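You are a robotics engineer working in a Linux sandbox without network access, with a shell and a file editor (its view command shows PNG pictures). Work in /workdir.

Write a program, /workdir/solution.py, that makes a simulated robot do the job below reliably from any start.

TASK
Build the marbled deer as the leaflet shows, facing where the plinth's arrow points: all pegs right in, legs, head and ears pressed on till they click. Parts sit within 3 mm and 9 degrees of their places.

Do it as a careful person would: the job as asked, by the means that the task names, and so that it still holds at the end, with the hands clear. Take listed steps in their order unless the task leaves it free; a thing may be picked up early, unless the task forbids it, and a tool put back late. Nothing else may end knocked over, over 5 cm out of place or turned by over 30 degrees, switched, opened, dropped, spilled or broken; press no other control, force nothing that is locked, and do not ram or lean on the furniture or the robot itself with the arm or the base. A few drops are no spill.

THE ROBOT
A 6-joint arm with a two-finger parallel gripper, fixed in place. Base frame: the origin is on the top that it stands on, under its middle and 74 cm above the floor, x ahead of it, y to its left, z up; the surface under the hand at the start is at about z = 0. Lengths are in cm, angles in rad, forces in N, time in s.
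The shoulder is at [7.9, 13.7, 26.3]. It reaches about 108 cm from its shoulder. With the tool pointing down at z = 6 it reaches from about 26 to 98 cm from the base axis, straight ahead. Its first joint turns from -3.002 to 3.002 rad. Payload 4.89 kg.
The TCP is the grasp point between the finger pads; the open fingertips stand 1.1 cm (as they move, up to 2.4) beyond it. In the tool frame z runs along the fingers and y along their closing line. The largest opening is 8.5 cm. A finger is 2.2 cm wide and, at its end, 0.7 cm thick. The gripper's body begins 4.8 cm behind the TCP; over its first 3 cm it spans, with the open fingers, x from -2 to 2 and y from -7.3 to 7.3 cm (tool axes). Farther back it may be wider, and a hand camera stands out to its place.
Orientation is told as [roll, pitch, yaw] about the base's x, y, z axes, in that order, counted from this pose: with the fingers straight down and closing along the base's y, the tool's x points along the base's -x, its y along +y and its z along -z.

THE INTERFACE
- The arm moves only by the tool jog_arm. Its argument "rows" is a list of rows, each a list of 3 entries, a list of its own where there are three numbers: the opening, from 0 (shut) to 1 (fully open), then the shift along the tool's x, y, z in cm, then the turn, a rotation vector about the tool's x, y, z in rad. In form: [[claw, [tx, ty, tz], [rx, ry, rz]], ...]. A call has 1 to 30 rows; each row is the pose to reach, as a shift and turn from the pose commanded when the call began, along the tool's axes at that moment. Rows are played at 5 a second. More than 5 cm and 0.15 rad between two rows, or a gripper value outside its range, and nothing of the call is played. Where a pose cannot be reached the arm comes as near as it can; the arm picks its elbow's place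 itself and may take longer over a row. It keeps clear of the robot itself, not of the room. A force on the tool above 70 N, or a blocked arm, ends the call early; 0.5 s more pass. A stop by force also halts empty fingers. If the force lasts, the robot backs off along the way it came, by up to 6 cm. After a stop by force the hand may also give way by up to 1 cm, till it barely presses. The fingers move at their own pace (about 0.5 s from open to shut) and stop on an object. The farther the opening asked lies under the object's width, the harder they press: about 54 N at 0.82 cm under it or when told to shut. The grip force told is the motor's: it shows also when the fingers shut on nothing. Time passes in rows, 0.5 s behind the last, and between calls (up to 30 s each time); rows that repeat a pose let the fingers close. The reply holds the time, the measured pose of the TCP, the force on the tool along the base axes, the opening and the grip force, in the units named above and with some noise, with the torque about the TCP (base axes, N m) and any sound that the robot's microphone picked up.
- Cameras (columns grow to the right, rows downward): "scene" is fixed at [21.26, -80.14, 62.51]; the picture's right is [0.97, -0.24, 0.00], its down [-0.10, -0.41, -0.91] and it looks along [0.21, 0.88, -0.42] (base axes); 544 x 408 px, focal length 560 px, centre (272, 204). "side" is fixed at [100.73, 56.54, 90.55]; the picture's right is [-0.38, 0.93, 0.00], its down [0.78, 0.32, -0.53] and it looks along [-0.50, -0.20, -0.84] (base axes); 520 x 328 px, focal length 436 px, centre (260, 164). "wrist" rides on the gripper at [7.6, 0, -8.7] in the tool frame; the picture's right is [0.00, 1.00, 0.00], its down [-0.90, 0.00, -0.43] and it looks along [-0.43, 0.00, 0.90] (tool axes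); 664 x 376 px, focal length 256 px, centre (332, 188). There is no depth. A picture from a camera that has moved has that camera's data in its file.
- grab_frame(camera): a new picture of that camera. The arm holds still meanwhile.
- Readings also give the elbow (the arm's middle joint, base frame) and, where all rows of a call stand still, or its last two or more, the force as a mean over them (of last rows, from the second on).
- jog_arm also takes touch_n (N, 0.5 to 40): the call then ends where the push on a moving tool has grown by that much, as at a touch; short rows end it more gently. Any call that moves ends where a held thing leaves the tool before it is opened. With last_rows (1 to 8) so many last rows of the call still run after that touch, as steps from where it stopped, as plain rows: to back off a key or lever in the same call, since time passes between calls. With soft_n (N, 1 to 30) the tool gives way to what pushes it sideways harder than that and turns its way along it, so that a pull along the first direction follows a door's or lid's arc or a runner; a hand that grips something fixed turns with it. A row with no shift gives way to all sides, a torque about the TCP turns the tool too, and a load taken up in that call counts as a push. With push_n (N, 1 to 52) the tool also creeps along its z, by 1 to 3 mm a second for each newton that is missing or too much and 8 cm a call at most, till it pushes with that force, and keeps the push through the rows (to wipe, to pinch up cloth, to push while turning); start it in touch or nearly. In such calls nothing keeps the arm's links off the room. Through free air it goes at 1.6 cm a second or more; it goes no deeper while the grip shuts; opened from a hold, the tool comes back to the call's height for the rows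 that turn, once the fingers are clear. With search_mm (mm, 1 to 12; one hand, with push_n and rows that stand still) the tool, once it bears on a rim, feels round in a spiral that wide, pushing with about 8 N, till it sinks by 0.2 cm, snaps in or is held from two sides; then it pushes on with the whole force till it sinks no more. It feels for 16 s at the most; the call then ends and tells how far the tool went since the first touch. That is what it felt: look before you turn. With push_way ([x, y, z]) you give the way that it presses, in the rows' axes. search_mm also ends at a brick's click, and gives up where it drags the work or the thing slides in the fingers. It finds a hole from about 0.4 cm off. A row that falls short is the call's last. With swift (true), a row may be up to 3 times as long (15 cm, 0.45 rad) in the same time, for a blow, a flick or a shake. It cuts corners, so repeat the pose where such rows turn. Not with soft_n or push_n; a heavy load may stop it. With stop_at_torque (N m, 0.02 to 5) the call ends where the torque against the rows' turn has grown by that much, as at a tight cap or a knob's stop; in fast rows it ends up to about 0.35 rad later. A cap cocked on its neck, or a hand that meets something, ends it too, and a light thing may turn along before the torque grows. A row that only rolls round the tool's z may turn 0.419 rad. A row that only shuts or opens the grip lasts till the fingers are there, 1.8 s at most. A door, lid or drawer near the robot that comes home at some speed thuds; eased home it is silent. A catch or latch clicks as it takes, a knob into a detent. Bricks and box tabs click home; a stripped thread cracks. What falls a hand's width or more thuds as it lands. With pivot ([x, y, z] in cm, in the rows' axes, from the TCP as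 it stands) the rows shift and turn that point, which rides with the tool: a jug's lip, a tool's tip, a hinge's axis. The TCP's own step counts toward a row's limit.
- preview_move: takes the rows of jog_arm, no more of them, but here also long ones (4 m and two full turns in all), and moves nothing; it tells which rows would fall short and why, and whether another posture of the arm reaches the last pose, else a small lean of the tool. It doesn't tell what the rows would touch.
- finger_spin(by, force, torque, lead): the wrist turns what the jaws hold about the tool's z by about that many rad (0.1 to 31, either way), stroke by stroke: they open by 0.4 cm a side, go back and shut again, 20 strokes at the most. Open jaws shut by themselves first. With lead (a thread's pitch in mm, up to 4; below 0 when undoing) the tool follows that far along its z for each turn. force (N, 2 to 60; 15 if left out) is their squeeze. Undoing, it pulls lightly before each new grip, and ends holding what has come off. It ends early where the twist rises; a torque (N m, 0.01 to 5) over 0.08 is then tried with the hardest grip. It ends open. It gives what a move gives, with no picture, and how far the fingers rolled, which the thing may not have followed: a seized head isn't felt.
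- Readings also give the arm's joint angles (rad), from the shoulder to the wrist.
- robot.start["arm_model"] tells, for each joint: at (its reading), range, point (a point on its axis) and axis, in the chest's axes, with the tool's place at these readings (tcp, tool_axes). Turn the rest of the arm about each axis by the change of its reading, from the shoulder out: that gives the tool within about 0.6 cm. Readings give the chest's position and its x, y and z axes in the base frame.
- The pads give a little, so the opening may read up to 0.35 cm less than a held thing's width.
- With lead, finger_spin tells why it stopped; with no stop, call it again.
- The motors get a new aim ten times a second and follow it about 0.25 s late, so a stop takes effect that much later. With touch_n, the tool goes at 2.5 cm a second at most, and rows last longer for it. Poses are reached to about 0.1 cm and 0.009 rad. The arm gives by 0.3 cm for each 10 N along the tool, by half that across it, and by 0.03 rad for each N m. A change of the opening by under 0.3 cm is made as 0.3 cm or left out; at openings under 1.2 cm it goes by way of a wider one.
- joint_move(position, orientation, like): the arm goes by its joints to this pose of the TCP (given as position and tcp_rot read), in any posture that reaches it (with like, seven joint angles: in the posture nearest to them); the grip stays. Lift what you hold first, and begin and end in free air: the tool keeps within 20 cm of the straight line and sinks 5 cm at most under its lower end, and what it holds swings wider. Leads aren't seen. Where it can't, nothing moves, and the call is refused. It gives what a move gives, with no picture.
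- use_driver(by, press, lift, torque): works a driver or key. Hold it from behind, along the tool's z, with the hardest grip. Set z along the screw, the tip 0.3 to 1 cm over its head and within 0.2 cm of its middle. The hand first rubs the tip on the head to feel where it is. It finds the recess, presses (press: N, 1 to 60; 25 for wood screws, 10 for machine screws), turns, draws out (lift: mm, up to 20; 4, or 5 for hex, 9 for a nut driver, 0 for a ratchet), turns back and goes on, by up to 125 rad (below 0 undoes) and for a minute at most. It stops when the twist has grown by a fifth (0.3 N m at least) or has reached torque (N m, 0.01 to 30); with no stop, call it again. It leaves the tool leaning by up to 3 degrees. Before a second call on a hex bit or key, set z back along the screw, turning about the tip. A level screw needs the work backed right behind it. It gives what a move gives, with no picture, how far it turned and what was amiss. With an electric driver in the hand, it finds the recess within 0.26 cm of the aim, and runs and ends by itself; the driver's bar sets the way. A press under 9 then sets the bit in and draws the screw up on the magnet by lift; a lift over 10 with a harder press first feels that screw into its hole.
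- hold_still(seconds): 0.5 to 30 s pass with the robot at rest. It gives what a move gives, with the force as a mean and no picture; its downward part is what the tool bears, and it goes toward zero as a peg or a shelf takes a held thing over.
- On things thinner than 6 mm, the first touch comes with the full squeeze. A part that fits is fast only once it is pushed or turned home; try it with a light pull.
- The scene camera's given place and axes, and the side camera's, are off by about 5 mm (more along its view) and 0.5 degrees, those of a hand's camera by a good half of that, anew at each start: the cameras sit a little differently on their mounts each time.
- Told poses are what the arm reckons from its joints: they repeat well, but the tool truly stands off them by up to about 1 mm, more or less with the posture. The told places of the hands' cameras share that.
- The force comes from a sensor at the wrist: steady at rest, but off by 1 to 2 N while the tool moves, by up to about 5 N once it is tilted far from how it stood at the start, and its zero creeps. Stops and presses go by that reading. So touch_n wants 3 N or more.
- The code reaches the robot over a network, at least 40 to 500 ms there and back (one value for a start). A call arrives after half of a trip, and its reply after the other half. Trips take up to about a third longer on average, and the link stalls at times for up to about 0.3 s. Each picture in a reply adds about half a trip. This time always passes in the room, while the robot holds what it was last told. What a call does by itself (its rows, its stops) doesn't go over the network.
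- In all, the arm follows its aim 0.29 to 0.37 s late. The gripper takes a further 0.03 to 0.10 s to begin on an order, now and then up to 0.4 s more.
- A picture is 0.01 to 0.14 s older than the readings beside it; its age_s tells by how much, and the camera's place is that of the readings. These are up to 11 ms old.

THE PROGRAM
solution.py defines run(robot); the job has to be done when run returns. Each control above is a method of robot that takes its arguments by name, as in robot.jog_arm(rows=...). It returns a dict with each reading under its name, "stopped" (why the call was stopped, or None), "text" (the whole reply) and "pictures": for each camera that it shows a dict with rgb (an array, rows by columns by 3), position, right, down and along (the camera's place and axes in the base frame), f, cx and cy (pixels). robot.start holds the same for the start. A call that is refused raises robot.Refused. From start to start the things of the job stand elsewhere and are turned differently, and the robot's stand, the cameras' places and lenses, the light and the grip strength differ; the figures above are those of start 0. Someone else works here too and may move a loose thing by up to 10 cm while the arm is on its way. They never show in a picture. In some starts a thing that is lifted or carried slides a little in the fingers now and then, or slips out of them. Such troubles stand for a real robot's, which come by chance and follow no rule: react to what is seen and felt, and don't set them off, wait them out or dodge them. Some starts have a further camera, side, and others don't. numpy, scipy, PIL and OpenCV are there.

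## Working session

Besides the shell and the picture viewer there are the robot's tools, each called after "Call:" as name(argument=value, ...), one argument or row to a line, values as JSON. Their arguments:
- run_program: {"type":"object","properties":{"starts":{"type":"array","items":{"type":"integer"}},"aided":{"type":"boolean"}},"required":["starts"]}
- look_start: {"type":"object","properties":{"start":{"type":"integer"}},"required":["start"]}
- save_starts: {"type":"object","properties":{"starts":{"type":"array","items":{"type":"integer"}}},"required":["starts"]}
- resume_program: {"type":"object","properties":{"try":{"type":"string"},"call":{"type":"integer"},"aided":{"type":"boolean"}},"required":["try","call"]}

Start 0 reads:
time_s: 0.0
position: [56.04, 6.67, 25.47]
tcp_rot: [0.0, 0.0, 0.0]
force: [0.0, 0.0, 0.0]
torque: [0.0, 0.0, 0.0]
width: 8.51
finger_force: 0.1
joint angles: [-0.136, 0.103, 0.0, 1.972, 2.073, 1.571, -0.136]
elbow: [10.4, 0.12, 68.6]
chest position: [-0.01, 0.02, 26.28]
chest axes: [[1.0, 0.0002, 0.0], [-0.0002, 1.0, 0.0], [0.0, 0.0, 1.0]]
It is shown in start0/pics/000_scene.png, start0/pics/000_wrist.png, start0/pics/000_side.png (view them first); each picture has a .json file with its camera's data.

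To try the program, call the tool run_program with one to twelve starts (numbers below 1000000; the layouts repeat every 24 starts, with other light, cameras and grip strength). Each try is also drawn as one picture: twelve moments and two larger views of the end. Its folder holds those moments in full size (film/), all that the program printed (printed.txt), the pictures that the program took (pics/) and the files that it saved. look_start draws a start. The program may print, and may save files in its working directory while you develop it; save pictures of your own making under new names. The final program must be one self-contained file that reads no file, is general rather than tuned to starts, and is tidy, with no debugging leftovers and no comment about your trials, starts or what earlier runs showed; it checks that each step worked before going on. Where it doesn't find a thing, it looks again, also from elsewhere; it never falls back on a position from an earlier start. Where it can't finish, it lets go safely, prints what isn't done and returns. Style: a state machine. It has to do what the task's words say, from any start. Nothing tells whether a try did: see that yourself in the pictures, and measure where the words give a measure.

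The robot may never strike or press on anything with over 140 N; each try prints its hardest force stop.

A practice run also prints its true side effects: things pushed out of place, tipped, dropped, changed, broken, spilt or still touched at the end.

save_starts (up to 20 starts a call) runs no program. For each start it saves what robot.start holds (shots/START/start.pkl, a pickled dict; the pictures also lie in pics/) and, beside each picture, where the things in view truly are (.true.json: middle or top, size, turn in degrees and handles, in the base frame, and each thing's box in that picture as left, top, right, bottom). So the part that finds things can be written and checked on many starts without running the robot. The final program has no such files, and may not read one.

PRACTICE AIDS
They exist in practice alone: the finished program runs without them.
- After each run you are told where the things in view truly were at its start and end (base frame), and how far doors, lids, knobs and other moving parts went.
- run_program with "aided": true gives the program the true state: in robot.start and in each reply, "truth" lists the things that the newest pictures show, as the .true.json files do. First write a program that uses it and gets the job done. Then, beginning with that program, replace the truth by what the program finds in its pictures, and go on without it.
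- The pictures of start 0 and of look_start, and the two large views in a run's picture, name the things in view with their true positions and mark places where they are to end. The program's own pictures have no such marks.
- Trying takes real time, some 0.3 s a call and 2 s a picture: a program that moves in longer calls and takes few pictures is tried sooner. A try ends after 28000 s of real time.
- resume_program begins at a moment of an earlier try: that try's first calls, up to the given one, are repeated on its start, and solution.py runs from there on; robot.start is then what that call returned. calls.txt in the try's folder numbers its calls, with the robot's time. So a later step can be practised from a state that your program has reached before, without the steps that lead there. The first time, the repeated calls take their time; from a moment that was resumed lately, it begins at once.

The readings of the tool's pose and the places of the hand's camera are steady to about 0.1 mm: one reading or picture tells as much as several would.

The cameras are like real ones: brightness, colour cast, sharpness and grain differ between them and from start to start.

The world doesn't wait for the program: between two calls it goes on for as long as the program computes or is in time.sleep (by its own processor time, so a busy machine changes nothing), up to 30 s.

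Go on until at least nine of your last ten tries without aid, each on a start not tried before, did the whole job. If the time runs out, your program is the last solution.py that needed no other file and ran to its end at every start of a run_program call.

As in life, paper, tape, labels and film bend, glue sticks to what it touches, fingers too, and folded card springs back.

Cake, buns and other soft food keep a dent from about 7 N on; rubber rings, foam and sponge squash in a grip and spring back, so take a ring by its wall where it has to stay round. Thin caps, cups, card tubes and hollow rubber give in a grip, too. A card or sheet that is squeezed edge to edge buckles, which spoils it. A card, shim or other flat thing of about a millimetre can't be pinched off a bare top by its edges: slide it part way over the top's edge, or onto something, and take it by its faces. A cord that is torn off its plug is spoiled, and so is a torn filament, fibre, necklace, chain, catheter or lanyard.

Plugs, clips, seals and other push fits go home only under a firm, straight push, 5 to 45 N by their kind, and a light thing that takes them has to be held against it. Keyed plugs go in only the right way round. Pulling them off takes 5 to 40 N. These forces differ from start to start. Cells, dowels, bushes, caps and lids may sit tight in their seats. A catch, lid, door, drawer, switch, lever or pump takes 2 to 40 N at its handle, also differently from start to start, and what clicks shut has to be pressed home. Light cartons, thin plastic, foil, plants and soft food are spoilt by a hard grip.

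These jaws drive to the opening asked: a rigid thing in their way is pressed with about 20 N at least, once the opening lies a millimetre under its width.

```bash
cd /workdir; ls -laR . | head -50; cat start0/pics/*.json; nproc; free -g; python3 -V; pip list 2>/dev/null
```

```text
.:
total 16
drwxr-xr-x  4 agent agent 4096 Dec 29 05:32 .
drwxr-xr-x 22 root  root  4096 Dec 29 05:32 ..
drwxr-xr-x  2 agent agent 4096 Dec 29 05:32 pics
drwxr-xr-x  3 agent agent 4096 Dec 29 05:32 start0

./pics:
total 8
drwxr-xr-x 2 agent agent 4096 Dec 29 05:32 .
drwxr-xr-x 4 agent agent 4096 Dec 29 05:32 ..

./start0:
total 12
drwxr-xr-x 3 agent agent 4096 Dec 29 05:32 .
drwxr-xr-x 4 agent agent 4096 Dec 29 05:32 ..
drwxr-xr-x 2 agent agent 4096 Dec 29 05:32 pics

./start0/pics:
total 908
drwxr-xr-x 2 agent agent   4096 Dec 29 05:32 .
drwxr-xr-x 3 agent agent   4096 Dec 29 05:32 ..
-rw-r--r-- 1 agent agent    194 Jan  1  1970 000_scene.json
-rw-r--r-- 1 agent agent 336842 Jan  1  1970 000_scene.png
-rw-r--r-- 1 agent agent    194 Jan  1  1970 000_side.json
-rw-r--r-- 1 agent agent 264943 Jan  1  1970 000_side.png
-rw-r--r-- 1 agent agent    192 Jan  1  1970 000_wrist.json
-rw-r--r-- 1 agent agent 302188 Jan  1  1970 000_wrist.png
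{"position": [21.26, -80.14, 62.51], "right": [0.9716, -0.2365, 0.0], "down": [-0.1003, -0.4119, -0.9057], "along": [0.2142, 0.88, -0.4239], "f": 560.5, "cx": 272.0, "cy": 204.0, "age_s": 0.104}{"position": [100.73, 56.54, 90.55], "right": [-0.3762, 0.9266, 0.0], "down": [0.783, 0.3179, -0.5347], "along": [-0.4954, -0.2011, -0.845], "f": 435.9, "cx": 260.0, "cy": 164.0, "age_s": 0.109}{"position": [48.35, 6.66, 34.05], "right": [0.001, 1.0, -0.0004], "down": [0.9026, -0.0007, 0.4304], "along": [0.4304, -0.0007, -0.9026], "f": 255.5, "cx": 332.0, "cy": 188.0, "age_s": 0.109}2
               total        used        free      shared  buff/cache   available
Mem:               3           0           3           0           0           3
Swap:              0           0           0
Python 3.13.15
```

View /workdir/start0/pics/000_scene.png

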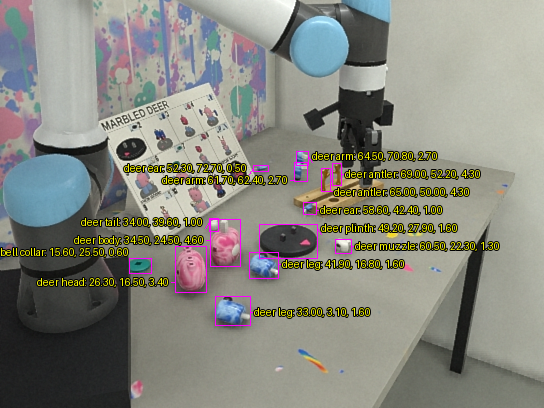

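View /workdir/start0/pics/000_wrist.png

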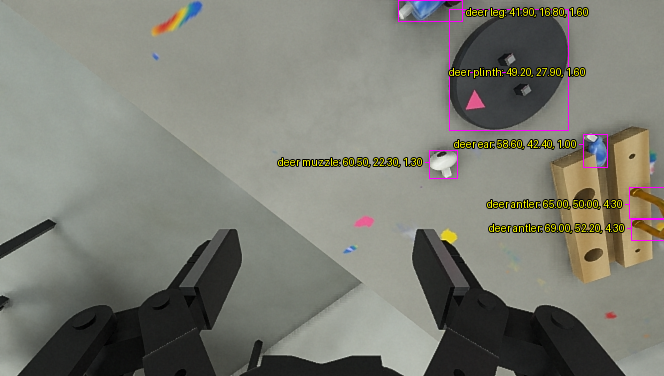

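View /workdir/start0/pics/000_side.png

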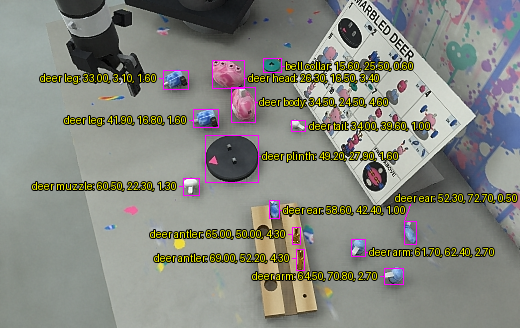

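Call:
save_starts(
  starts=[0,1,2,3,4,5,6,7,8,9,10,11,12,13,14,15,16,17,18,19],
)

```text
shots/0: start.pkl, pics/000_scene.true.json, pics/000_wrist.true.json, pics/000_side.true.json
shots/1: start.pkl, pics/000_scene.true.json, pics/000_wrist.true.json, pics/000_side.true.json
shots/2: start.pkl, pics/000_scene.true.json, pics/000_wrist.true.json, pics/000_side.true.json
shots/3: start.pkl, pics/000_scene.true.json, pics/000_wrist.true.json, pics/000_side.true.json
shots/4: start.pkl, pics/000_scene.true.json, pics/000_wrist.true.json, pics/000_side.true.json
shots/5: start.pkl, pics/000_scene.true.json, pics/000_wrist.true.json, pics/000_side.true.json
shots/6: start.pkl, pics/000_scene.true.json, pics/000_wrist.true.json, pics/000_side.true.json
shots/7: start.pkl, pics/000_scene.true.json, pics/000_wrist.true.json, pics/000_side.true.json
shots/8: start.pkl, pics/000_scene.true.json, pics/000_wrist.true.json, pics/000_side.true.json
shots/9: start.pkl, pics/000_scene.true.json, pics/000_wrist.true.json, pics/000_side.true.json
shots/10: start.pkl, pics/000_scene.true.json, pics/000_wrist.true.json, pics/000_side.true.json
shots/11: start.pkl, pics/000_scene.true.json, pics/000_wrist.true.json, pics/000_side.true.json
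shots/12: start.pkl, pics/000_scene.true.json, pics/000_wrist.true.json, pics/000_side.true.json
shots/13: start.pkl, pics/000_scene.true.json, pics/000_wrist.true.json, pics/000_side.true.json
shots/14: start.pkl, pics/000_scene.true.json, pics/000_wrist.true.json, pics/000_side.true.json
shots/15: start.pkl, pics/000_scene.true.json, pics/000_wrist.true.json, pics/000_side.true.json
shots/16: start.pkl, pics/000_scene.true.json, pics/000_wrist.true.json, pics/000_side.true.json
shots/17: start.pkl, pics/000_scene.true.json, pics/000_wrist.true.json, pics/000_side.true.json
shots/18: start.pkl, pics/000_scene.true.json, pics/000_wrist.true.json, pics/000_side.true.json
shots/19: start.pkl, pics/000_scene.true.json, pics/000_wrist.true.json, pics/000_side.true.json
```

Call:
look_start(
  start=1,
)

```text
time_s: 0.0
position: [37.4, 39.59, 31.22]
tcp_rot: [0.002, -0.002, -0.002]
force: [0.0, 0.0, 0.0]
torque: [0.0, 0.0, 0.0]
width: 8.53
finger_force: 0.0
joint angles: [0.632, 0.042, 0.0, 1.876, 1.922, 1.571, 0.634]
elbow: [7.01, 1.59, 68.82]
chest position: [0.0, -0.01, 26.3]
chest axes: [[1.0, -0.0002, 0.0], [0.0002, 1.0, 0.0], [0.0, 0.0, 1.0]]
pictures: runs/002_start1/pics/000_scene.png, runs/002_start1/pics/000_wrist.png, runs/002_start1/pics/000_side.png
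```

```bash
cd /workdir; ls shots/0 shots/0/pics; cat shots/0/pics/000_scene.true.json; echo; python3 -c "
import pickle
d=pickle.load(open('shots/0/start.pkl','rb'))
for k,v in d.items():
    if k!='pictures': print(k,v)
print({k:{a:(b if a!='rgb' else b.shape) for a,b in v.items()} for k,v in d['pictures'].items()})
"; python3 -c "
import numpy,scipy,cv2,PIL
print(numpy.__version__,scipy.__version__,cv2.__version__,PIL.__version__)"; python3 -c "import matplotlib" ; python3 -c "import numba"; which gcc g++ cc
```

```text
shots/0:
pics
start.pkl

shots/0/pics:
000_scene.json
000_scene.png
000_scene.true.json
000_side.json
000_side.png
000_side.true.json
000_wrist.json
000_wrist.png
000_wrist.true.json
{"time_s": 0.0, "things": [{"name": "deer plinth", "centre": [49.2, 27.9, 1.6], "size": [13.0, 13.0, 3.2], "yaw": 41.0, "tilt": 0, "foot_top_z": [0.0, 3.2], "box": [259, 224, 317, 258]}, {"name": "deer body", "centre": [34.5, 24.5, 4.6], "size": [8.1, 5.7, 9.2], "yaw": 49.0, "tilt": 0, "foot_top_z": [0.0, 9.2], "box": [210, 219, 240, 266]}, {"name": "bell collar", "centre": [15.6, 25.5, 0.6], "size": [5.0, 6.0, 1.1], "yaw": -113.0, "tilt": 0, "foot_top_z": [0.0, 1.1], "box": [129, 258, 151, 273]}, {"name": "deer antler", "centre": [65.0, 50.0, 4.3], "size": [2.8, 1.4, 7.0], "yaw": 29.0, "tilt": 0, "foot_top_z": [0.8, 7.8], "box": [321, 168, 330, 191]}, {"name": "deer arm", "centre": [61.7, 62.4, 2.7], "size": [3.8, 2.6, 5.3], "yaw": 164.0, "tilt": 0, "foot_top_z": [0.0, 5.3], "box": [294, 162, 307, 181]}, {"name": "deer antler", "centre": [69.0, 52.2, 4.3], "size": [2.8, 1.4, 7.0], "yaw": -151.0, "tilt": 0, "foot_top_z": [0.8, 7.8], "box": [332, 163, 341, 185]}, {"name": "deer arm", "centre": [64.5, 70.8, 2.7], "size": [3.8, 2.6, 5.3], "yaw": 123.0, "tilt": 0, "foot_top_z":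 [0.0, 5.3], "box": [296, 151, 308, 165]}, {"name": "deer muzzle", "centre": [60.5, 22.3, 1.3], "size": [3.6, 4.0, 2.6], "yaw": -64.0, "tilt": 0, "foot_top_z": [0.0, 2.6], "box": [335, 239, 351, 253]}, {"name": "deer tail", "centre": [34.0, 39.6, 1.0], "size": [2.2, 4.0, 2.0], "yaw": 163.0, "tilt": 0, "foot_top_z": [0.0, 2.0], "box": [209, 218, 218, 231]}, {"name": "deer leg", "centre": [41.9, 16.8, 1.6], "size": [3.6, 5.0, 5.8], "yaw": -49.0, "tilt": 94, "foot_top_z": [-0.4, 3.6], "box": [249, 252, 278, 278]}, {"name": "deer leg", "centre": [33.0, 3.1, 1.6], "size": [3.6, 5.0, 5.8], "yaw": -33.0, "tilt": 94, "foot_top_z": [-0.4, 3.6], "box": [215, 296, 250, 325]}, {"name": "deer head", "centre": [26.3, 16.5, 3.4], "size": [8.9, 5.7, 6.8], "yaw": -89.0, "tilt": 0, "foot_top_z": [0.0, 6.8], "box": [175, 246, 206, 292]}, {"name": "deer ear", "centre": [58.6, 42.4, 1.0], "size": [3.4, 1.3, 4.5], "yaw": 153.0, "tilt": 84, "foot_top_z": [-0.2, 2.1], "box": [303, 202, 316, 214]}, {"name": "deer ear", "centre": [52.3, 72.7, 0.5], "size": [3.4, 1.3, 4.5], "yaw": 86.0, "tilt": 84, "foot_top_z": [-0.7, 1.7], "box": [253, 165, 268, 171]}]}
stopped None
text time_s: 0.0
position: [56.04, 6.67, 25.47]
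tcp_rot: [0.0, 0.0, 0.0]
force: [0.0, 0.0, 0.0]
torque: [0.0, 0.0, 0.0]
width: 8.51
finger_force: 0.1
joint angles: [-0.136, 0.103, 0.0, 1.972, 2.073, 1.571, -0.136]
elbow: [10.4, 0.12, 68.6]
chest position: [-0.01, 0.02, 26.28]
chest axes: [[1.0, 0.0002, 0.0], [-0.0002, 1.0, 0.0], [0.0, 0.0, 1.0]]
time_s 0.0
position [56.04, 6.67, 25.47]
tcp_rot [0.0, 0.0, 0.0]
force [0.0, 0.0, 0.0]
torque [0.0, 0.0, 0.0]
width 8.51
finger_force 0.1
joint angles [-0.136, 0.103, 0.0, 1.972, 2.073, 1.571, -0.136]
elbow [10.4, 0.12, 68.6]
chest position [-0.01, 0.02, 26.28]
chest axes [[1.0, 0.0002, 0.0], [-0.0002, 1.0, 0.0], [0.0, 0.0, 1.0]]
arm_model {'at': [-0.13648, 0.10228, 0.0, 1.97187, 2.07345, 1.57115, -0.13631], 'range': [[-2.96706, 2.96706], [-1.65806, 1.95477], [0.0, 0.0], [0.03491, 2.86234], [-1.15192, 4.76475], [-2.96706, 2.96706], [-3.05433, 3.05433]], 'point': [[6.0, 0.0, 0.0], [7.88, 13.67, 0.0], [7.88, 13.67, 0.0], [10.39, 0.1, 42.28], [44.41, -4.57, 23.37], [46.14, 8.01, 23.37], [56.04, 6.65, 13.37]], 'axis': [[0.0, 0.0, 1.0], [0.136, 0.9907, 0.0], [0.0, 0.0, 0.0], [0.136, 0.9907, 0.0], [-0.136, -0.9907, 0.0], [-0.9907, 0.136, 0.0007], [-0.0007, -0.0002, -1.0]], 'slides': [False, False, False, False, False, False, False], 'tcp': [56.03, 6.65, -0.84], 'tool_axes': [[-1.0, 0.0001, 0.0007], [0.0001, 1.0, -0.0002], [-0.0007, -0.0002, -1.0]]}
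{'scene': {'position': array([ 21.26, -80.14,  62.51]), 'right': array([ 0.9716, -0.2365,  0.    ]), 'down': array([-0.1003, -0.4119, -0.9057]), 'along': array([ 0.2142,  0.88  , -0.4239]), 'f': 560.5, 'cx': 272.0, 'cy': 204.0, 'age_s': 0.104, 'rgb': (408, 544, 3)}, 'wrist': {'position': array([48.35,  6.66, 34.05]), 'right': array([ 1.e-03,  1.e+00, -4.e-04]), 'down': array([ 9.026e-01, -7.000e-04,  4.304e-01]), 'along': array([ 4.304e-01, -7.000e-04, -9.026e-01]), 'f': 255.5, 'cx': 332.0, 'cy': 188.0, 'age_s': 0.109, 'rgb': (376, 664, 3)}, 'side': {'position': array([100.73,  56.54,  90.55]), 'right': array([-0.3762,  0.9266,  0.    ]), 'down': array([ 0.783 ,  0.3179, -0.5347]), 'along': array([-0.4954, -0.2011, -0.845 ]), 'f': 435.9, 'cx': 260.0, 'cy': 164.0, 'age_s': 0.109, 'rgb': (328, 520, 3)}}
2.3.5 1.16.1 4.12.0 12.3.0Traceback (most recent call last):
  File "<string>", line 1, in <module>
    import matplotlib
ModuleNotFoundError: No module named 'matplotlib'
Traceback (most recent call last):
  File "<string>", line 1, in <module>
    import numba
ModuleNotFoundError: No module named 'numba'
which: no gcc in (/usr/local/sbin:/usr/local/bin:/usr/sbin:/usr/bin:/sbin:/bin)
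which: no g++ in (/usr/local/sbin:/usr/local/bin:/usr/sbin:/usr/bin:/sbin:/bin)
which: no cc in (/usr/local/sbin:/usr/local/bin:/usr/sbin:/usr/bin:/sbin:/bin)
```

View /workdir/runs/002_start1/pics/000_scene.png

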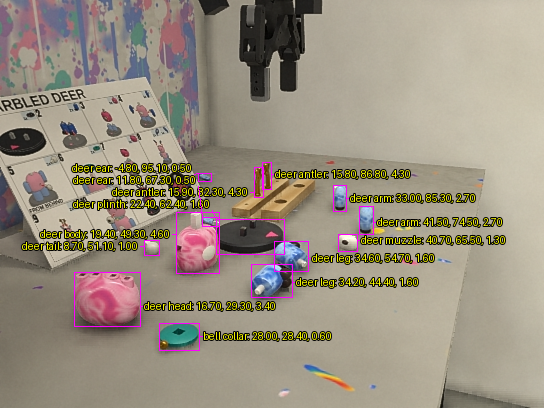

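View /workdir/runs/002_start1/pics/000_wrist.png

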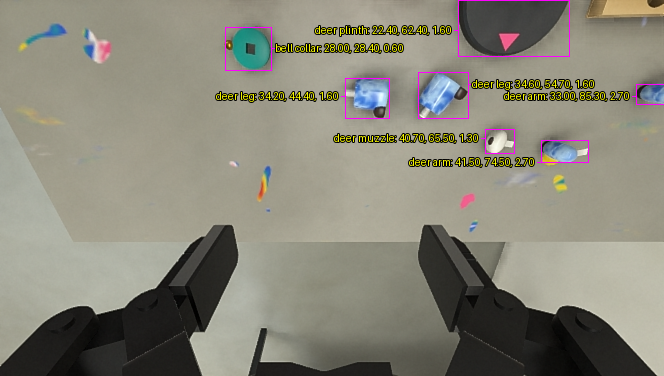

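Call:
save_starts(
  starts=[20,21,22,23,24,25,26,27],
)

```text
shots/20: start.pkl, pics/000_scene.true.json, pics/000_wrist.true.json, pics/000_side.true.json
shots/21: start.pkl, pics/000_scene.true.json, pics/000_wrist.true.json, pics/000_side.true.json
shots/22: start.pkl, pics/000_scene.true.json, pics/000_wrist.true.json, pics/000_side.true.json
shots/23: start.pkl, pics/000_scene.true.json, pics/000_wrist.true.json, pics/000_side.true.json
shots/24: start.pkl, pics/000_scene.true.json, pics/000_wrist.true.json, pics/000_side.true.json
shots/25: start.pkl, pics/000_scene.true.json, pics/000_wrist.true.json, pics/000_side.true.json
shots/26: start.pkl, pics/000_scene.true.json, pics/000_wrist.true.json, pics/000_side.true.json
shots/27: start.pkl, pics/000_scene.true.json, pics/000_wrist.true.json, pics/000_side.true.json
```

```bash
cd /workdir; cat > tab.py <<'E'
import json,glob,pickle,collections,numpy as np
allt={}
for s in range(28):
    th={}
    for f in glob.glob(f'shots/{s}/pics/*.true.json'):
        for t in json.load(open(f))['things']:
            th[(t['name'],tuple(t['centre']))]=t
    allt[s]=list(th.values())
    d=pickle.load(open(f'shots/{s}/start.pkl','rb'))
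    pl=[t for t in allt[s] if 'plinth' in t['name']][0]
    print(s,len(th),list(d['pictures']),d['position'],'plinth',pl['centre'],pl['yaw'],'sc',d['pictures']['scene']['position'],d['pictures']['wrist']['f'],d['pictures']['wrist']['rgb'].shape)
by=collections.defaultdict(collections.Counter)
for s in allt:
    for t in allt[s]:
        by[t['name']][(tuple(t['size']),t['tilt'],t['centre'][2])]+=1
for k,v in by.items(): print(k,dict(v))
E
python3 tab.py
```

```text
0 14 ['scene', 'wrist', 'side'] [56.04, 6.67, 25.47] plinth [49.2, 27.9, 1.6] 41.0 sc [ 21.26 -80.14  62.51] 255.5 (376, 664, 3)
1 14 ['scene', 'wrist', 'side'] [37.4, 39.59, 31.22] plinth [22.4, 62.4, 1.6] 90.0 sc [ 63.93 -24.37  39.58] 255.5 (376, 664, 3)
2 16 ['scene', 'wrist', 'side'] [-3.21, 45.87, 26.0] plinth [5.6, 55.0, 1.6] 90.0 sc [ 94.01 -30.23  37.54] 255.5 (376, 664, 3)
3 14 ['scene', 'wrist', 'side'] [47.28, 26.26, 26.15] plinth [17.9, 54.7, 1.6] 73.0 sc [ 43.68 -25.69  41.61] 255.5 (376, 664, 3)
4 16 ['scene', 'wrist', 'side'] [-3.77, 59.94, 27.52] plinth [17.6, 55.7, 1.6] 114.0 sc [ 43.41 -40.78  33.78] 255.5 (376, 664, 3)
5 14 ['scene', 'wrist', 'side'] [5.76, -58.94, 34.65] plinth [38.2, -49.1, 1.6] -40.0 sc [-53.59 -33.73  41.37] 255.5 (376, 664, 3)
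6 16 ['scene', 'wrist', 'side'] [33.14, 39.85, 27.87] plinth [43.0, 33.5, 1.6] 43.0 sc [ 15.11 -51.26  51.66] 255.5 (376, 664, 3)
7 14 ['scene', 'wrist', 'side'] [26.88, 50.4, 31.32] plinth [14.2, 60.7, 1.6] 89.0 sc [57.24 -2.41 49.49] 255.5 (376, 664, 3)
8 16 ['scene', 'wrist', 'side'] [35.82, 33.99, 25.76] plinth [49.9, 34.9, 1.6] 45.0 sc [ 45.94 -55.13  50.12] 255.5 (376, 664, 3)
9 14 ['scene', 'wrist', 'side'] [60.36, 28.61, 33.51] plinth [23.6, 50.3, 1.6] -61.0 sc [ 61.58 -24.89  55.42] 255.5 (376, 664, 3)
10 14 ['scene', 'wrist', 'side'] [38.61, 28.67, 26.07] plinth [17.8, 56.1, 1.6] -169.0 sc [ 50.51 -61.86  48.69] 255.5 (376, 664, 3)
11 15 ['scene', 'wrist', 'side'] [1.37, 38.77, 28.68] plinth [48.9, 36.4, 1.6] 49.0 sc [ 51.56 -85.86  54.37] 255.5 (376, 664, 3)
12 15 ['scene', 'wrist', 'side'] [13.06, 52.06, 31.6] plinth [40.6, 38.9, 1.6] 54.0 sc [ 33.44 -47.86  38.17] 255.5 (376, 664, 3)
13 15 ['scene', 'wrist', 'side'] [37.03, 39.18, 34.12] plinth [45.6, 41.7, 1.6] -136.0 sc [ 45.77 -49.6   46.25] 255.5 (376, 664, 3)
14 16 ['scene', 'wrist', 'side'] [59.32, -18.08, 24.54] plinth [57.0, -18.5, 1.6] -39.0 sc [-11.61 -82.36  42.08] 255.5 (376, 664, 3)
15 16 ['scene', 'wrist', 'side'] [2.43, 56.68, 34.69] plinth [17.7, 55.9, 1.6] 88.0 sc [ 72.86 -11.45  46.56] 255.5 (376, 664, 3)
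16 15 ['scene', 'wrist', 'side'] [42.12, -22.63, 32.06] plinth [37.8, -37.7, 1.6] -49.0 sc [-56.31 -56.37  46.05] 255.5 (376, 664, 3)
17 15 ['scene', 'wrist', 'side'] [28.04, -37.65, 34.66] plinth [38.1, -46.4, 1.6] 46.0 sc [-53.79 -43.12  39.39] 255.5 (376, 664, 3)
18 14 ['scene', 'wrist', 'side'] [38.22, 20.08, 34.68] plinth [47.1, 35.2, 1.6] -145.0 sc [ 29.31 -87.56  64.29] 255.5 (376, 664, 3)
19 15 ['scene', 'wrist', 'side'] [39.2, 18.64, 30.46] plinth [60.4, -2.8, 1.6] 77.0 sc [-11.09 -55.38  35.29] 255.5 (376, 664, 3)
20 15 ['scene', 'wrist', 'side'] [-12.43, 54.64, 34.91] plinth [18.7, 60.7, 1.6] -178.0 sc [111.96 -19.39  53.91] 255.5 (376, 664, 3)
21 15 ['scene', 'wrist', 'side'] [25.55, 49.91, 29.56] plinth [13.5, 61.7, 1.6] -95.0 sc [ 78.79 115.77  43.15] 255.5 (376, 664, 3)
22 15 ['scene', 'wrist', 'side'] [50.17, 18.56, 30.86] plinth [52.7, -12.0, 1.6] -47.0 sc [ 9.83 59.08 36.08] 255.5 (376, 664, 3)
23 14 ['scene', 'wrist', 'side'] [58.94, 33.0, 34.84] plinth [14.7, 59.3, 1.6] 94.0 sc [ 39.83 -34.11  47.85] 255.5 (376, 664, 3)
24 15 ['scene', 'wrist', 'side'] [12.87, 44.52, 30.33] plinth [49.2, 27.8, 1.6] 41.0 sc [ 38.87 -45.44  52.14] 255.5 (376, 664, 3)
25 14 ['scene', 'wrist', 'side'] [29.7, 31.88, 29.06] plinth [22.4, 62.4, 1.6] 90.0 sc [ 69.32 -23.12  33.34] 255.5 (376, 664, 3)
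26 15 ['scene', 'wrist', 'side'] [13.16, 44.01, 29.13] plinth [5.6, 55.0, 1.6] 90.0 sc [ 55.31 -14.95  33.88] 255.5 (376, 664, 3)
27 14 ['scene', 'wrist', 'side'] [54.84, 31.07, 24.72] plinth [17.8, 54.7, 1.6] 73.0 sc [ 37.61 -26.77  42.12] 255.5 (376, 664, 3)
deer plinth {((13.0, 13.0, 3.2), 0, 1.6): 28}
deer body {((8.1, 5.7, 9.2), 0, 4.6): 28}
bell collar {((5.0, 6.0, 1.1), 0, 0.6): 28}
deer antler {((2.8, 1.4, 7.0), 0, 4.3): 56}
deer arm {((3.8, 2.6, 5.3), 0, 2.7): 54, ((3.8, 2.6, 5.3), 0, 3.1): 1, ((3.8, 2.6, 5.3), 92, 1.0): 1}
deer muzzle {((3.6, 4.0, 2.6), 0, 1.3): 28}
deer tail {((2.2, 4.0, 2.0), 0, 1.0): 28}
deer leg {((3.6, 5.0, 5.8), 94, 1.6): 50, ((3.6, 5.0, 5.8), 0, 2.9): 6}
deer head {((8.9, 5.7, 6.8), 0, 3.4): 28}
deer ear {((3.4, 1.3, 4.5), 84, 1.0): 2, ((3.4, 1.3, 4.5), 84, 0.5): 25, ((3.4, 1.3, 4.5), 85, 0.5): 17, ((3.4, 1.3, 4.5), 85, 0.9): 2, ((3.4, 1.3, 4.5), 87, 0.6): 2, ((3.4, 1.3, 4.5), 86, 0.5): 2, ((3.4, 1.3, 4.5), 101, 0.7): 1, ((3.4, 1.3, 4.5), 84, 0.9): 1, ((3.4, 1.3, 4.5), 4, 3.0): 3, ((3.4, 1.3, 4.5), 116, 1.6): 1}
leaflet {((42.0, 19.3, 26.5), 0, 13.3): 17}
parts block {((24.0, 10.5, 2.4), 0, 1.2): 6}
```

```bash
cd /workdir; cat > mont.py <<'E'
import pickle,numpy as np,cv2,sys
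def grid(ims,n):
    h=max(i.shape[0] for i in ims);w=max(i.shape[1] for i in ims)
    r=(len(ims)+n-1)//n
    o=np.zeros((r*h,n*w,3),np.uint8)
    for k,i in enumerate(ims): o[k//n*h:k//n*h+i.shape[0],k%n*w:k%n*w+i.shape[1]]=i
    return o
if __name__=='__main__':
  for name,rg in(('a',range(0,12)),('b',range(12,24))):
    ims=[]
    for s in rg:
        im=pickle.load(open(f'shots/{s}/start.pkl','rb'))['pictures']['side']['rgb'][:,:,::-1].copy()
        cv2.putText(im,str(s),(5,25),0,0.9,(0,0,255),2); ims.append(im)
    cv2.imwrite(f'pics/side_{name}.png',grid(ims,3))
E
python3 mont.py
```

```text
(no output)
```

View /workdir/pics/side_a.png

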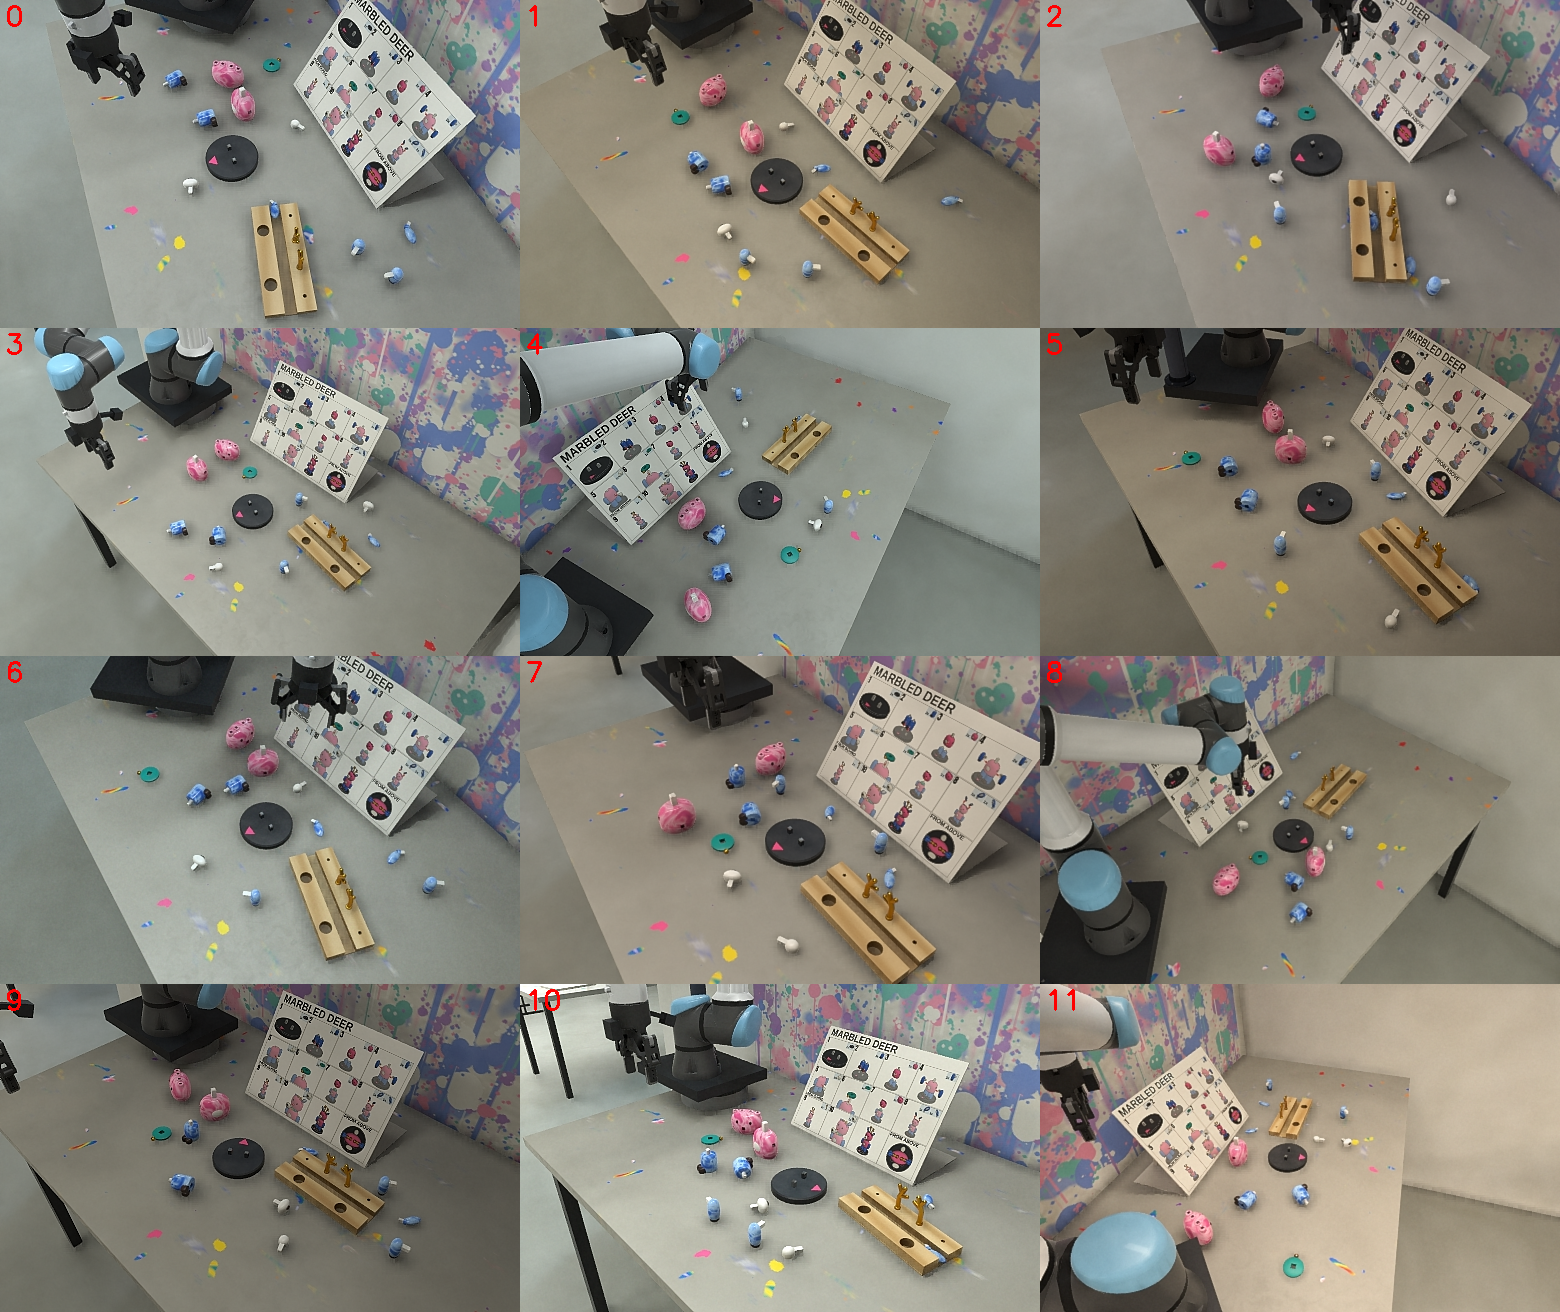

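View /workdir/pics/side_b.png

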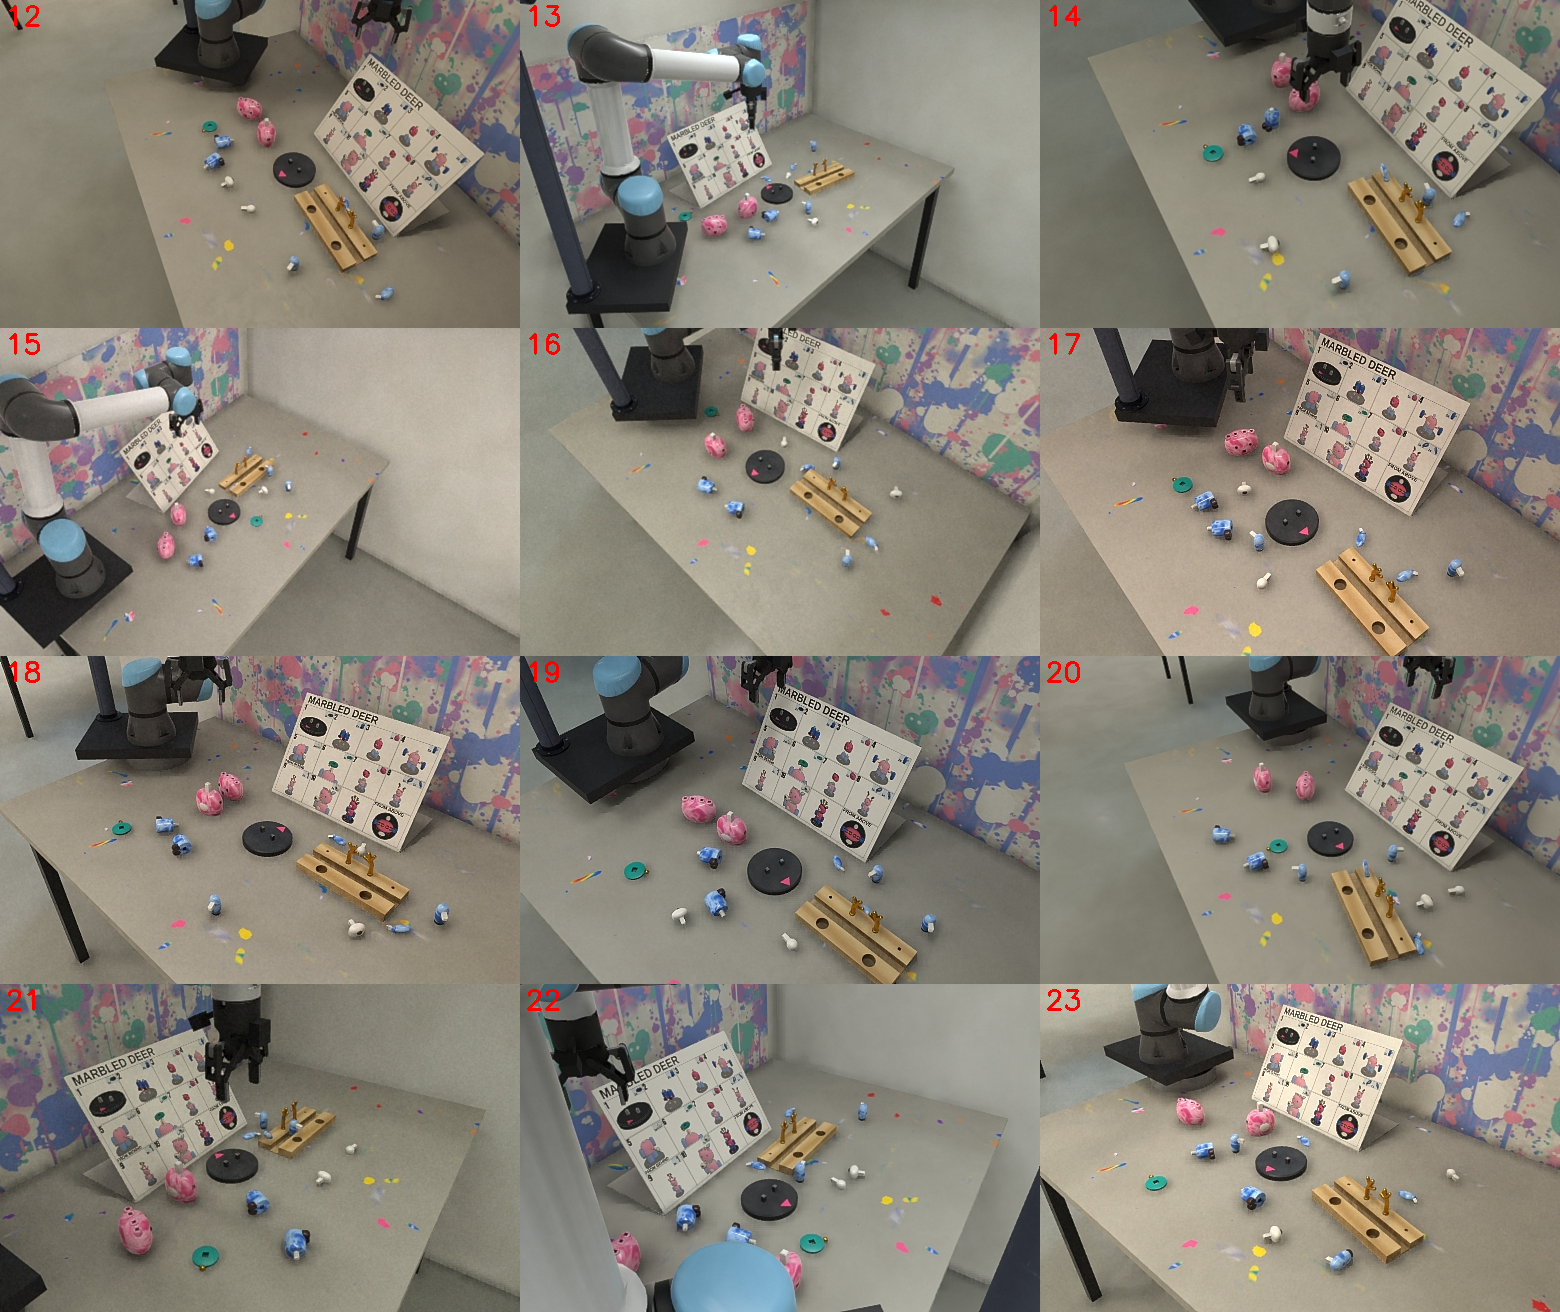

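```bash
cd /workdir; python3 - <<'E'
import json,glob
for s in range(24):
    th={}
    for f in glob.glob(f'shots/{s}/pics/*.true.json'):
        for t in json.load(open(f))['things']:
            th[(t['name'],tuple(t['centre']))]=t
    o=[]
    for t in th.values():
        if t['name'] in('leaflet','parts block'): o.append((t['name'],t['centre'],t['yaw']))
        elif t['name'] in('deer ear','deer arm','deer leg'):
            if (t['name']=='deer ear' and (t['centre'][2]>0.55 or t['tilt'] not in(84,85))) or (t['name']=='deer arm' and t['centre'][2]!=2.7) or (t['name']=='deer leg' and t['tilt']!=94): o.append((t['name'],t['centre'],t['yaw'],t['tilt']))
    print(s,o)
E
mkdir -p dev; cat > dev/base.py <<'E'
import numpy as np, cv2, pickle, os
from scipy.spatial.transform import Rotation as Rot
R0=np.diag([-1.,1,-1])
def unit(v):
    v=np.asarray(v,float); return v/np.linalg.norm(v)
def rot_of(rpy): return Rot.from_euler('xyz',rpy).as_matrix()@R0
def rpy_of(R): return Rot.from_matrix(R@R0).as_euler('xyz')
def Rz(a): return Rot.from_rotvec([0,0,a]).as_matrix()
def Rx(a): return Rot.from_rotvec([a,0,0]).as_matrix()
def Ry(a): return Rot.from_rotvec([0,a,0]).as_matrix()
CAMP=np.array([7.6,0,-8.7]); CAMR=np.array([[0,1,0],[-0.9026,0,-0.4304],[-0.4304,0,0.9026]]).T
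class Arm:
    def __init__(s,robot):
        s.r=robot; s.last=robot.start; s.p=np.array(s.last['position'],float); s.R=rot_of(s.last['tcp_rot']); s.claw=1.0; s.n=0
    def sync(s):
        s.p=np.array(s.last['position'],float); s.R=rot_of(s.last['tcp_rot'])
    def go(s,p=None,R=None,claw=None,step=4.0,astep=0.14,hold=0,**kw):
        p=s.p if p is None else np.asarray(p,float); R=s.R if R is None else R
        if claw is not None: s.claw=claw
        while True:
            d=s.R.T@(p-s.p); w=Rot.from_matrix(s.R.T@R).as_rotvec()
            n=max(1,int(np.ceil(max(np.linalg.norm(d)/step,np.linalg.norm(w)/astep))))
            m=min(n,30-hold)
            rows=[[s.claw,(d*k/n).tolist(),(w*k/n).tolist()] for k in range(1,m+1)]
            if m==n: rows+=[rows[-1]]*hold
            s.last=s.r.jog_arm(rows=rows,**kw)
            s.p=s.p+s.R@d*m/n; s.R=s.R@Rot.from_rotvec(w*m/n).as_matrix()
            if s.last['stopped']:
                print('STOP',s.last['stopped']); s.sync(); return s.last
            if m==n: break
        e=np.linalg.norm(np.array(s.last['position'])-s.p)
        if e>0.5: print('short',e,s.last['text']); 
        return s.last
    def snap(s,name,cam='wrist'):
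        o=s.r.grab_frame(camera=cam)
        o2={k:v for k,v in o.items()}
        pickle.dump(o2,open(f'{name}.pkl','wb'))
        return o
def cam_pose(target,dirn,dist,down_hint=(0,0,-1)):
    a=unit(dirn); d=np.asarray(down_hint,float); d=unit(d-a*(d@a)); r=np.cross(d,a)
    Rc=np.array([r,d,a]).T; R=Rc@CAMR.T; U,_,V=np.linalg.svd(R); R=U@V
    return np.asarray(target)-a*dist-R@CAMP,R
E
cat dev/base.py > solution.py; cat >> solution.py <<'E'
def run(robot):
    print(robot.start.keys()); print(robot.start['truth'])
    a=Arm(robot)
    o=a.go(a.p+[0,0,3]); print(o.keys(),o['text'],list(o['pictures']))
    o=a.snap('t'); print(o.keys(),o['text'])
    print(robot.preview_move(rows=[[1,[0,0,1],[0,0,0]]]))
E
```

```text
0 [('deer ear', [58.6, 42.4, 1.0], 153.0, 84)]
1 []
2 [('deer leg', [18.4, 50.3, 2.9], 90.0, 0), ('deer ear', [3.8, 77.6, 0.9], -171.0, 85), ('deer ear', [3.0, 90.3, 0.6], -75.0, 87), ('leaflet', [-22.3, 46.1, 13.3], 93.0), ('parts block', [4.3, 79.6, 1.2], 61.0)]
3 [('deer ear', [5.8, 74.5, 0.5], -149.0, 86)]
4 [('leaflet', [-12.6, 47.8, 13.3], 83.0), ('parts block', [16.8, 80.9, 1.2], 81.0)]
5 []
6 [('leaflet', [19.5, 52.2, 13.3], 52.0), ('parts block', [59.7, 50.9, 1.2], 28.0)]
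7 [('deer leg', [14.5, 35.8, 2.9], 79.0, 0)]
8 [('leaflet', [26.5, 54.4, 13.3], 51.0), ('parts block', [65.1, 54.0, 1.2], 52.0)]
9 [('deer leg', [26.9, 35.9, 2.9], 96.0, 0), ('deer ear', [9.7, 61.3, 0.7], -113.0, 101)]
10 [('deer leg', [28.4, 35.0, 2.9], 70.0, 0), ('deer ear', [16.0, 89.4, 0.9], 135.0, 84)]
11 [('leaflet', [24.5, 56.7, 13.3], 45.0)]
12 [('leaflet', [32.1, 62.2, 13.3], 44.0)]
13 [('leaflet', [23.0, 55.2, 13.3], 49.0)]
14 [('deer leg', [41.9, -21.9, 2.9], 16.0, 0), ('deer ear', [70.9, -8.2, 3.0], -4.0, 4), ('parts block', [80.7, -12.2, 1.2], -4.0), ('leaflet', [61.8, 11.5, 13.3], 0.0)]
15 [('deer ear', [12.2, 68.5, 1.6], 126.0, 116), ('leaflet', [-14.0, 59.8, 13.3], 100.0), ('parts block', [11.9, 77.4, 1.2], 88.0)]
16 [('leaflet', [51.6, -12.0, 13.3], -38.0)]
17 [('leaflet', [55.4, -22.0, 13.3], -36.0)]
18 []
19 [('leaflet', [54.1, 23.3, 13.3], 0.0)]
20 [('deer ear', [18.8, 76.3, 3.0], 75.0, 4), ('leaflet', [-9.2, 64.8, 13.3], 94.0)]
21 [('deer arm', [19.9, 82.0, 3.1], 171.0, 0), ('deer ear', [15.5, 74.9, 3.0], 88.0, 4), ('leaflet', [-5.3, 60.0, 13.3], 90.0)]
22 [('leaflet', [74.3, 3.2, 13.3], -45.0)]
23 [('deer arm', [30.4, 89.1, 1.0], 84.0, 92)]
```

Call:
run_program(
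  starts=[4],
  aided=true,
)

```text
start 4: the program ran to its end; ended at 2 s after 3 calls; force stops 0; side effects: none; picture: runs/004_start4/film.png
truly, at the start (base frame, cm): deer plinth middle [17.6, 55.7, 1.6], turned 114.0 degrees; deer body middle [21.0, 20.6, 4.6], turned -28.0 degrees; bell collar middle [33.9, 44.7, 0.6], turned 147.0 degrees; deer antler middle [13.2, 79.1, 4.3], turned 81.0 degrees; deer arm middle [-12.5, 89.8, 2.7], turned -1.0 degrees; deer antler middle [14.0, 83.6, 4.3], turned -99.0 degrees; deer arm middle [35.9, 62.4, 2.7], turned -39.0 degrees; deer muzzle middle [35.5, 55.7, 1.3], turned 94.0 degrees; deer tail middle [-3.3, 80.4, 1.0], turned -147.0 degrees; deer leg middle [12.9, 39.9, 1.6], turned 90.0 degrees; deer leg middle [20.7, 30.1, 1.6], turned -136.0 degrees; deer head middle [4.4, 40.8, 3.4], turned -94.0 degrees; deer ear middle [2.9, 59.5, 0.5], turned 3.0 degrees; deer ear middle [11.9, 90.3, 0.5], turned -42.0 degrees; leaflet middle [-12.6, 47.8, 13.3], turned 83.0 degrees; parts block middle [16.8, 80.9, 1.2], turned 81.0 degrees
truly, at the end (base frame, cm): deer plinth middle [17.6, 55.7, 1.6], turned 114.0 degrees; deer body middle [21.0, 20.6, 4.6], turned -28.0 degrees; bell collar middle [33.9, 44.7, 0.6], turned 147.0 degrees; deer antler middle [13.2, 79.1, 4.3], turned 81.0 degrees; deer arm middle [-12.5, 89.8, 2.7], turned -1.0 degrees; deer antler middle [14.0, 83.6, 4.3], turned -99.0 degrees; deer arm middle [35.9, 62.4, 2.7], turned -39.0 degrees; deer muzzle middle [35.5, 55.7, 1.3], turned 94.0 degrees; deer tail middle [-3.3, 80.4, 1.0], turned -147.0 degrees; deer leg middle [12.9, 39.9, 1.6], turned 90.0 degrees; deer leg middle [20.7, 30.1, 1.6], turned -136.0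 degrees; deer head middle [4.4, 40.8, 3.4], turned -94.0 degrees; deer ear middle [2.9, 59.5, 0.5], turned 3.0 degrees; deer ear middle [11.9, 90.3, 0.5], turned -42.0 degrees; leaflet middle [-12.6, 47.8, 13.3], turned 83.0 degrees; parts block middle [16.8, 80.9, 1.2], turned 81.0 degrees
orce: 0.0
joint angles: [1.51, 0.286, 0.0, 1.606, 1.894, 1.571, 1.511]
elbow: [6.01, 12.01, 67.08]
joints allow a turn about the tool's z of: [1.396, -4.538]
chest position: [-0.01, -0.01, 26.31]
chest axes: [[1.0, 0.0, 0.0], [0.0, 1.0, 0.0], [0.0, 0.0, 1.0]] []
dict_keys(['stopped', 'text', 'taken', 'truth', 'pictures']) taken
{'stopped': None, 'text': 'every row is in reach', 'every row is in reach': '', 'truth': [{'name': 'deer plinth', 'centre': [17.6, 55.7, 1.6], 'size': [13.0, 13.0, 3.2], 'yaw': 114.0, 'tilt': 0, 'foot_top_z': [0.0, 3.2]}, {'name': 'deer body', 'centre': [21.0, 20.6, 4.6], 'size': [8.1, 5.7, 9.2], 'yaw': -28.0, 'tilt': 0, 'foot_top_z': [0.0, 9.2]}, {'name': 'bell collar', 'centre': [33.9, 44.7, 0.6], 'size': [5.0, 6.0, 1.1], 'yaw': 147.0, 'tilt': 0, 'foot_top_z': [0.0, 1.1]}, {'name': 'deer antler', 'centre': [13.2, 79.1, 4.3], 'size': [2.8, 1.4, 7.0], 'yaw': 81.0, 'tilt': 0, 'foot_top_z': [0.8, 7.8]}, {'name': 'deer arm', 'centre': [-12.5, 89.8, 2.7], 'size': [3.8, 2.6, 5.3], 'yaw': -1.0, 'tilt': 0, 'foot_top_z': [0.0, 5.3]}, {'name': 'deer antler', 'centre': [14.0, 83.6, 4.3], 'size': [2.8, 1.4, 7.0], 'yaw': -99.0, 'tilt': 0, 'foot_top_z': [0.8, 7.8]}, {'name': 'deer arm', 'centre': [35.9, 62.4, 2.7], 'size': [3.8, 2.6, 5.3], 'yaw': -39.0, 'tilt': 0, 'foot_top_z': [0.0, 5.3]}, {'name': 'deer muzzle', 'centre': [35.5, 55.7, 1.3], 'size': [3.6, 4.0, 2.6], 'yaw': 94.0, 'tilt': 0, 'foot_top_z': [0.0, 2.6]}, {'name': 'deer tail', 'centre': [-3.3, 80.4, 1.0], 'size':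 [2.2, 4.0, 2.0], 'yaw': -147.0, 'tilt': 0, 'foot_top_z': [0.0, 2.0]}, {'name': 'deer leg', 'centre': [12.9, 39.9, 1.6], 'size': [3.6, 5.0, 5.8], 'yaw': 90.0, 'tilt': 94, 'foot_top_z': [-0.4, 3.6]}, {'name': 'deer leg', 'centre': [20.7, 30.1, 1.6], 'size': [3.6, 5.0, 5.8], 'yaw': -136.0, 'tilt': 94, 'foot_top_z': [-0.4, 3.6]}, {'name': 'deer head', 'centre': [4.4, 40.8, 3.4], 'size': [8.9, 5.7, 6.8], 'yaw': -94.0, 'tilt': 0, 'foot_top_z': [0.0, 6.8]}, {'name': 'deer ear', 'centre': [2.9, 59.5, 0.5], 'size': [3.4, 1.3, 4.5], 'yaw': 3.0, 'tilt': 85, 'foot_top_z': [-0.6, 1.7]}, {'name': 'deer ear', 'centre': [11.9, 90.3, 0.5], 'size': [3.4, 1.3, 4.5], 'yaw': -42.0, 'tilt': 84, 'foot_top_z': [-0.7, 1.7]}, {'name': 'leaflet', 'centre': [-12.6, 47.8, 13.3], 'size': [42.0, 19.3, 26.5], 'yaw': 83.0, 'tilt': 0, 'foot_top_z': [0.0, 26.5]}, {'name': 'parts block', 'centre': [16.8, 80.9, 1.2], 'size': [24.0, 10.5, 2.4], 'yaw': 81.0, 'tilt': 0, 'foot_top_z': [0.0, 2.4]}], 'pictures': {}}
```

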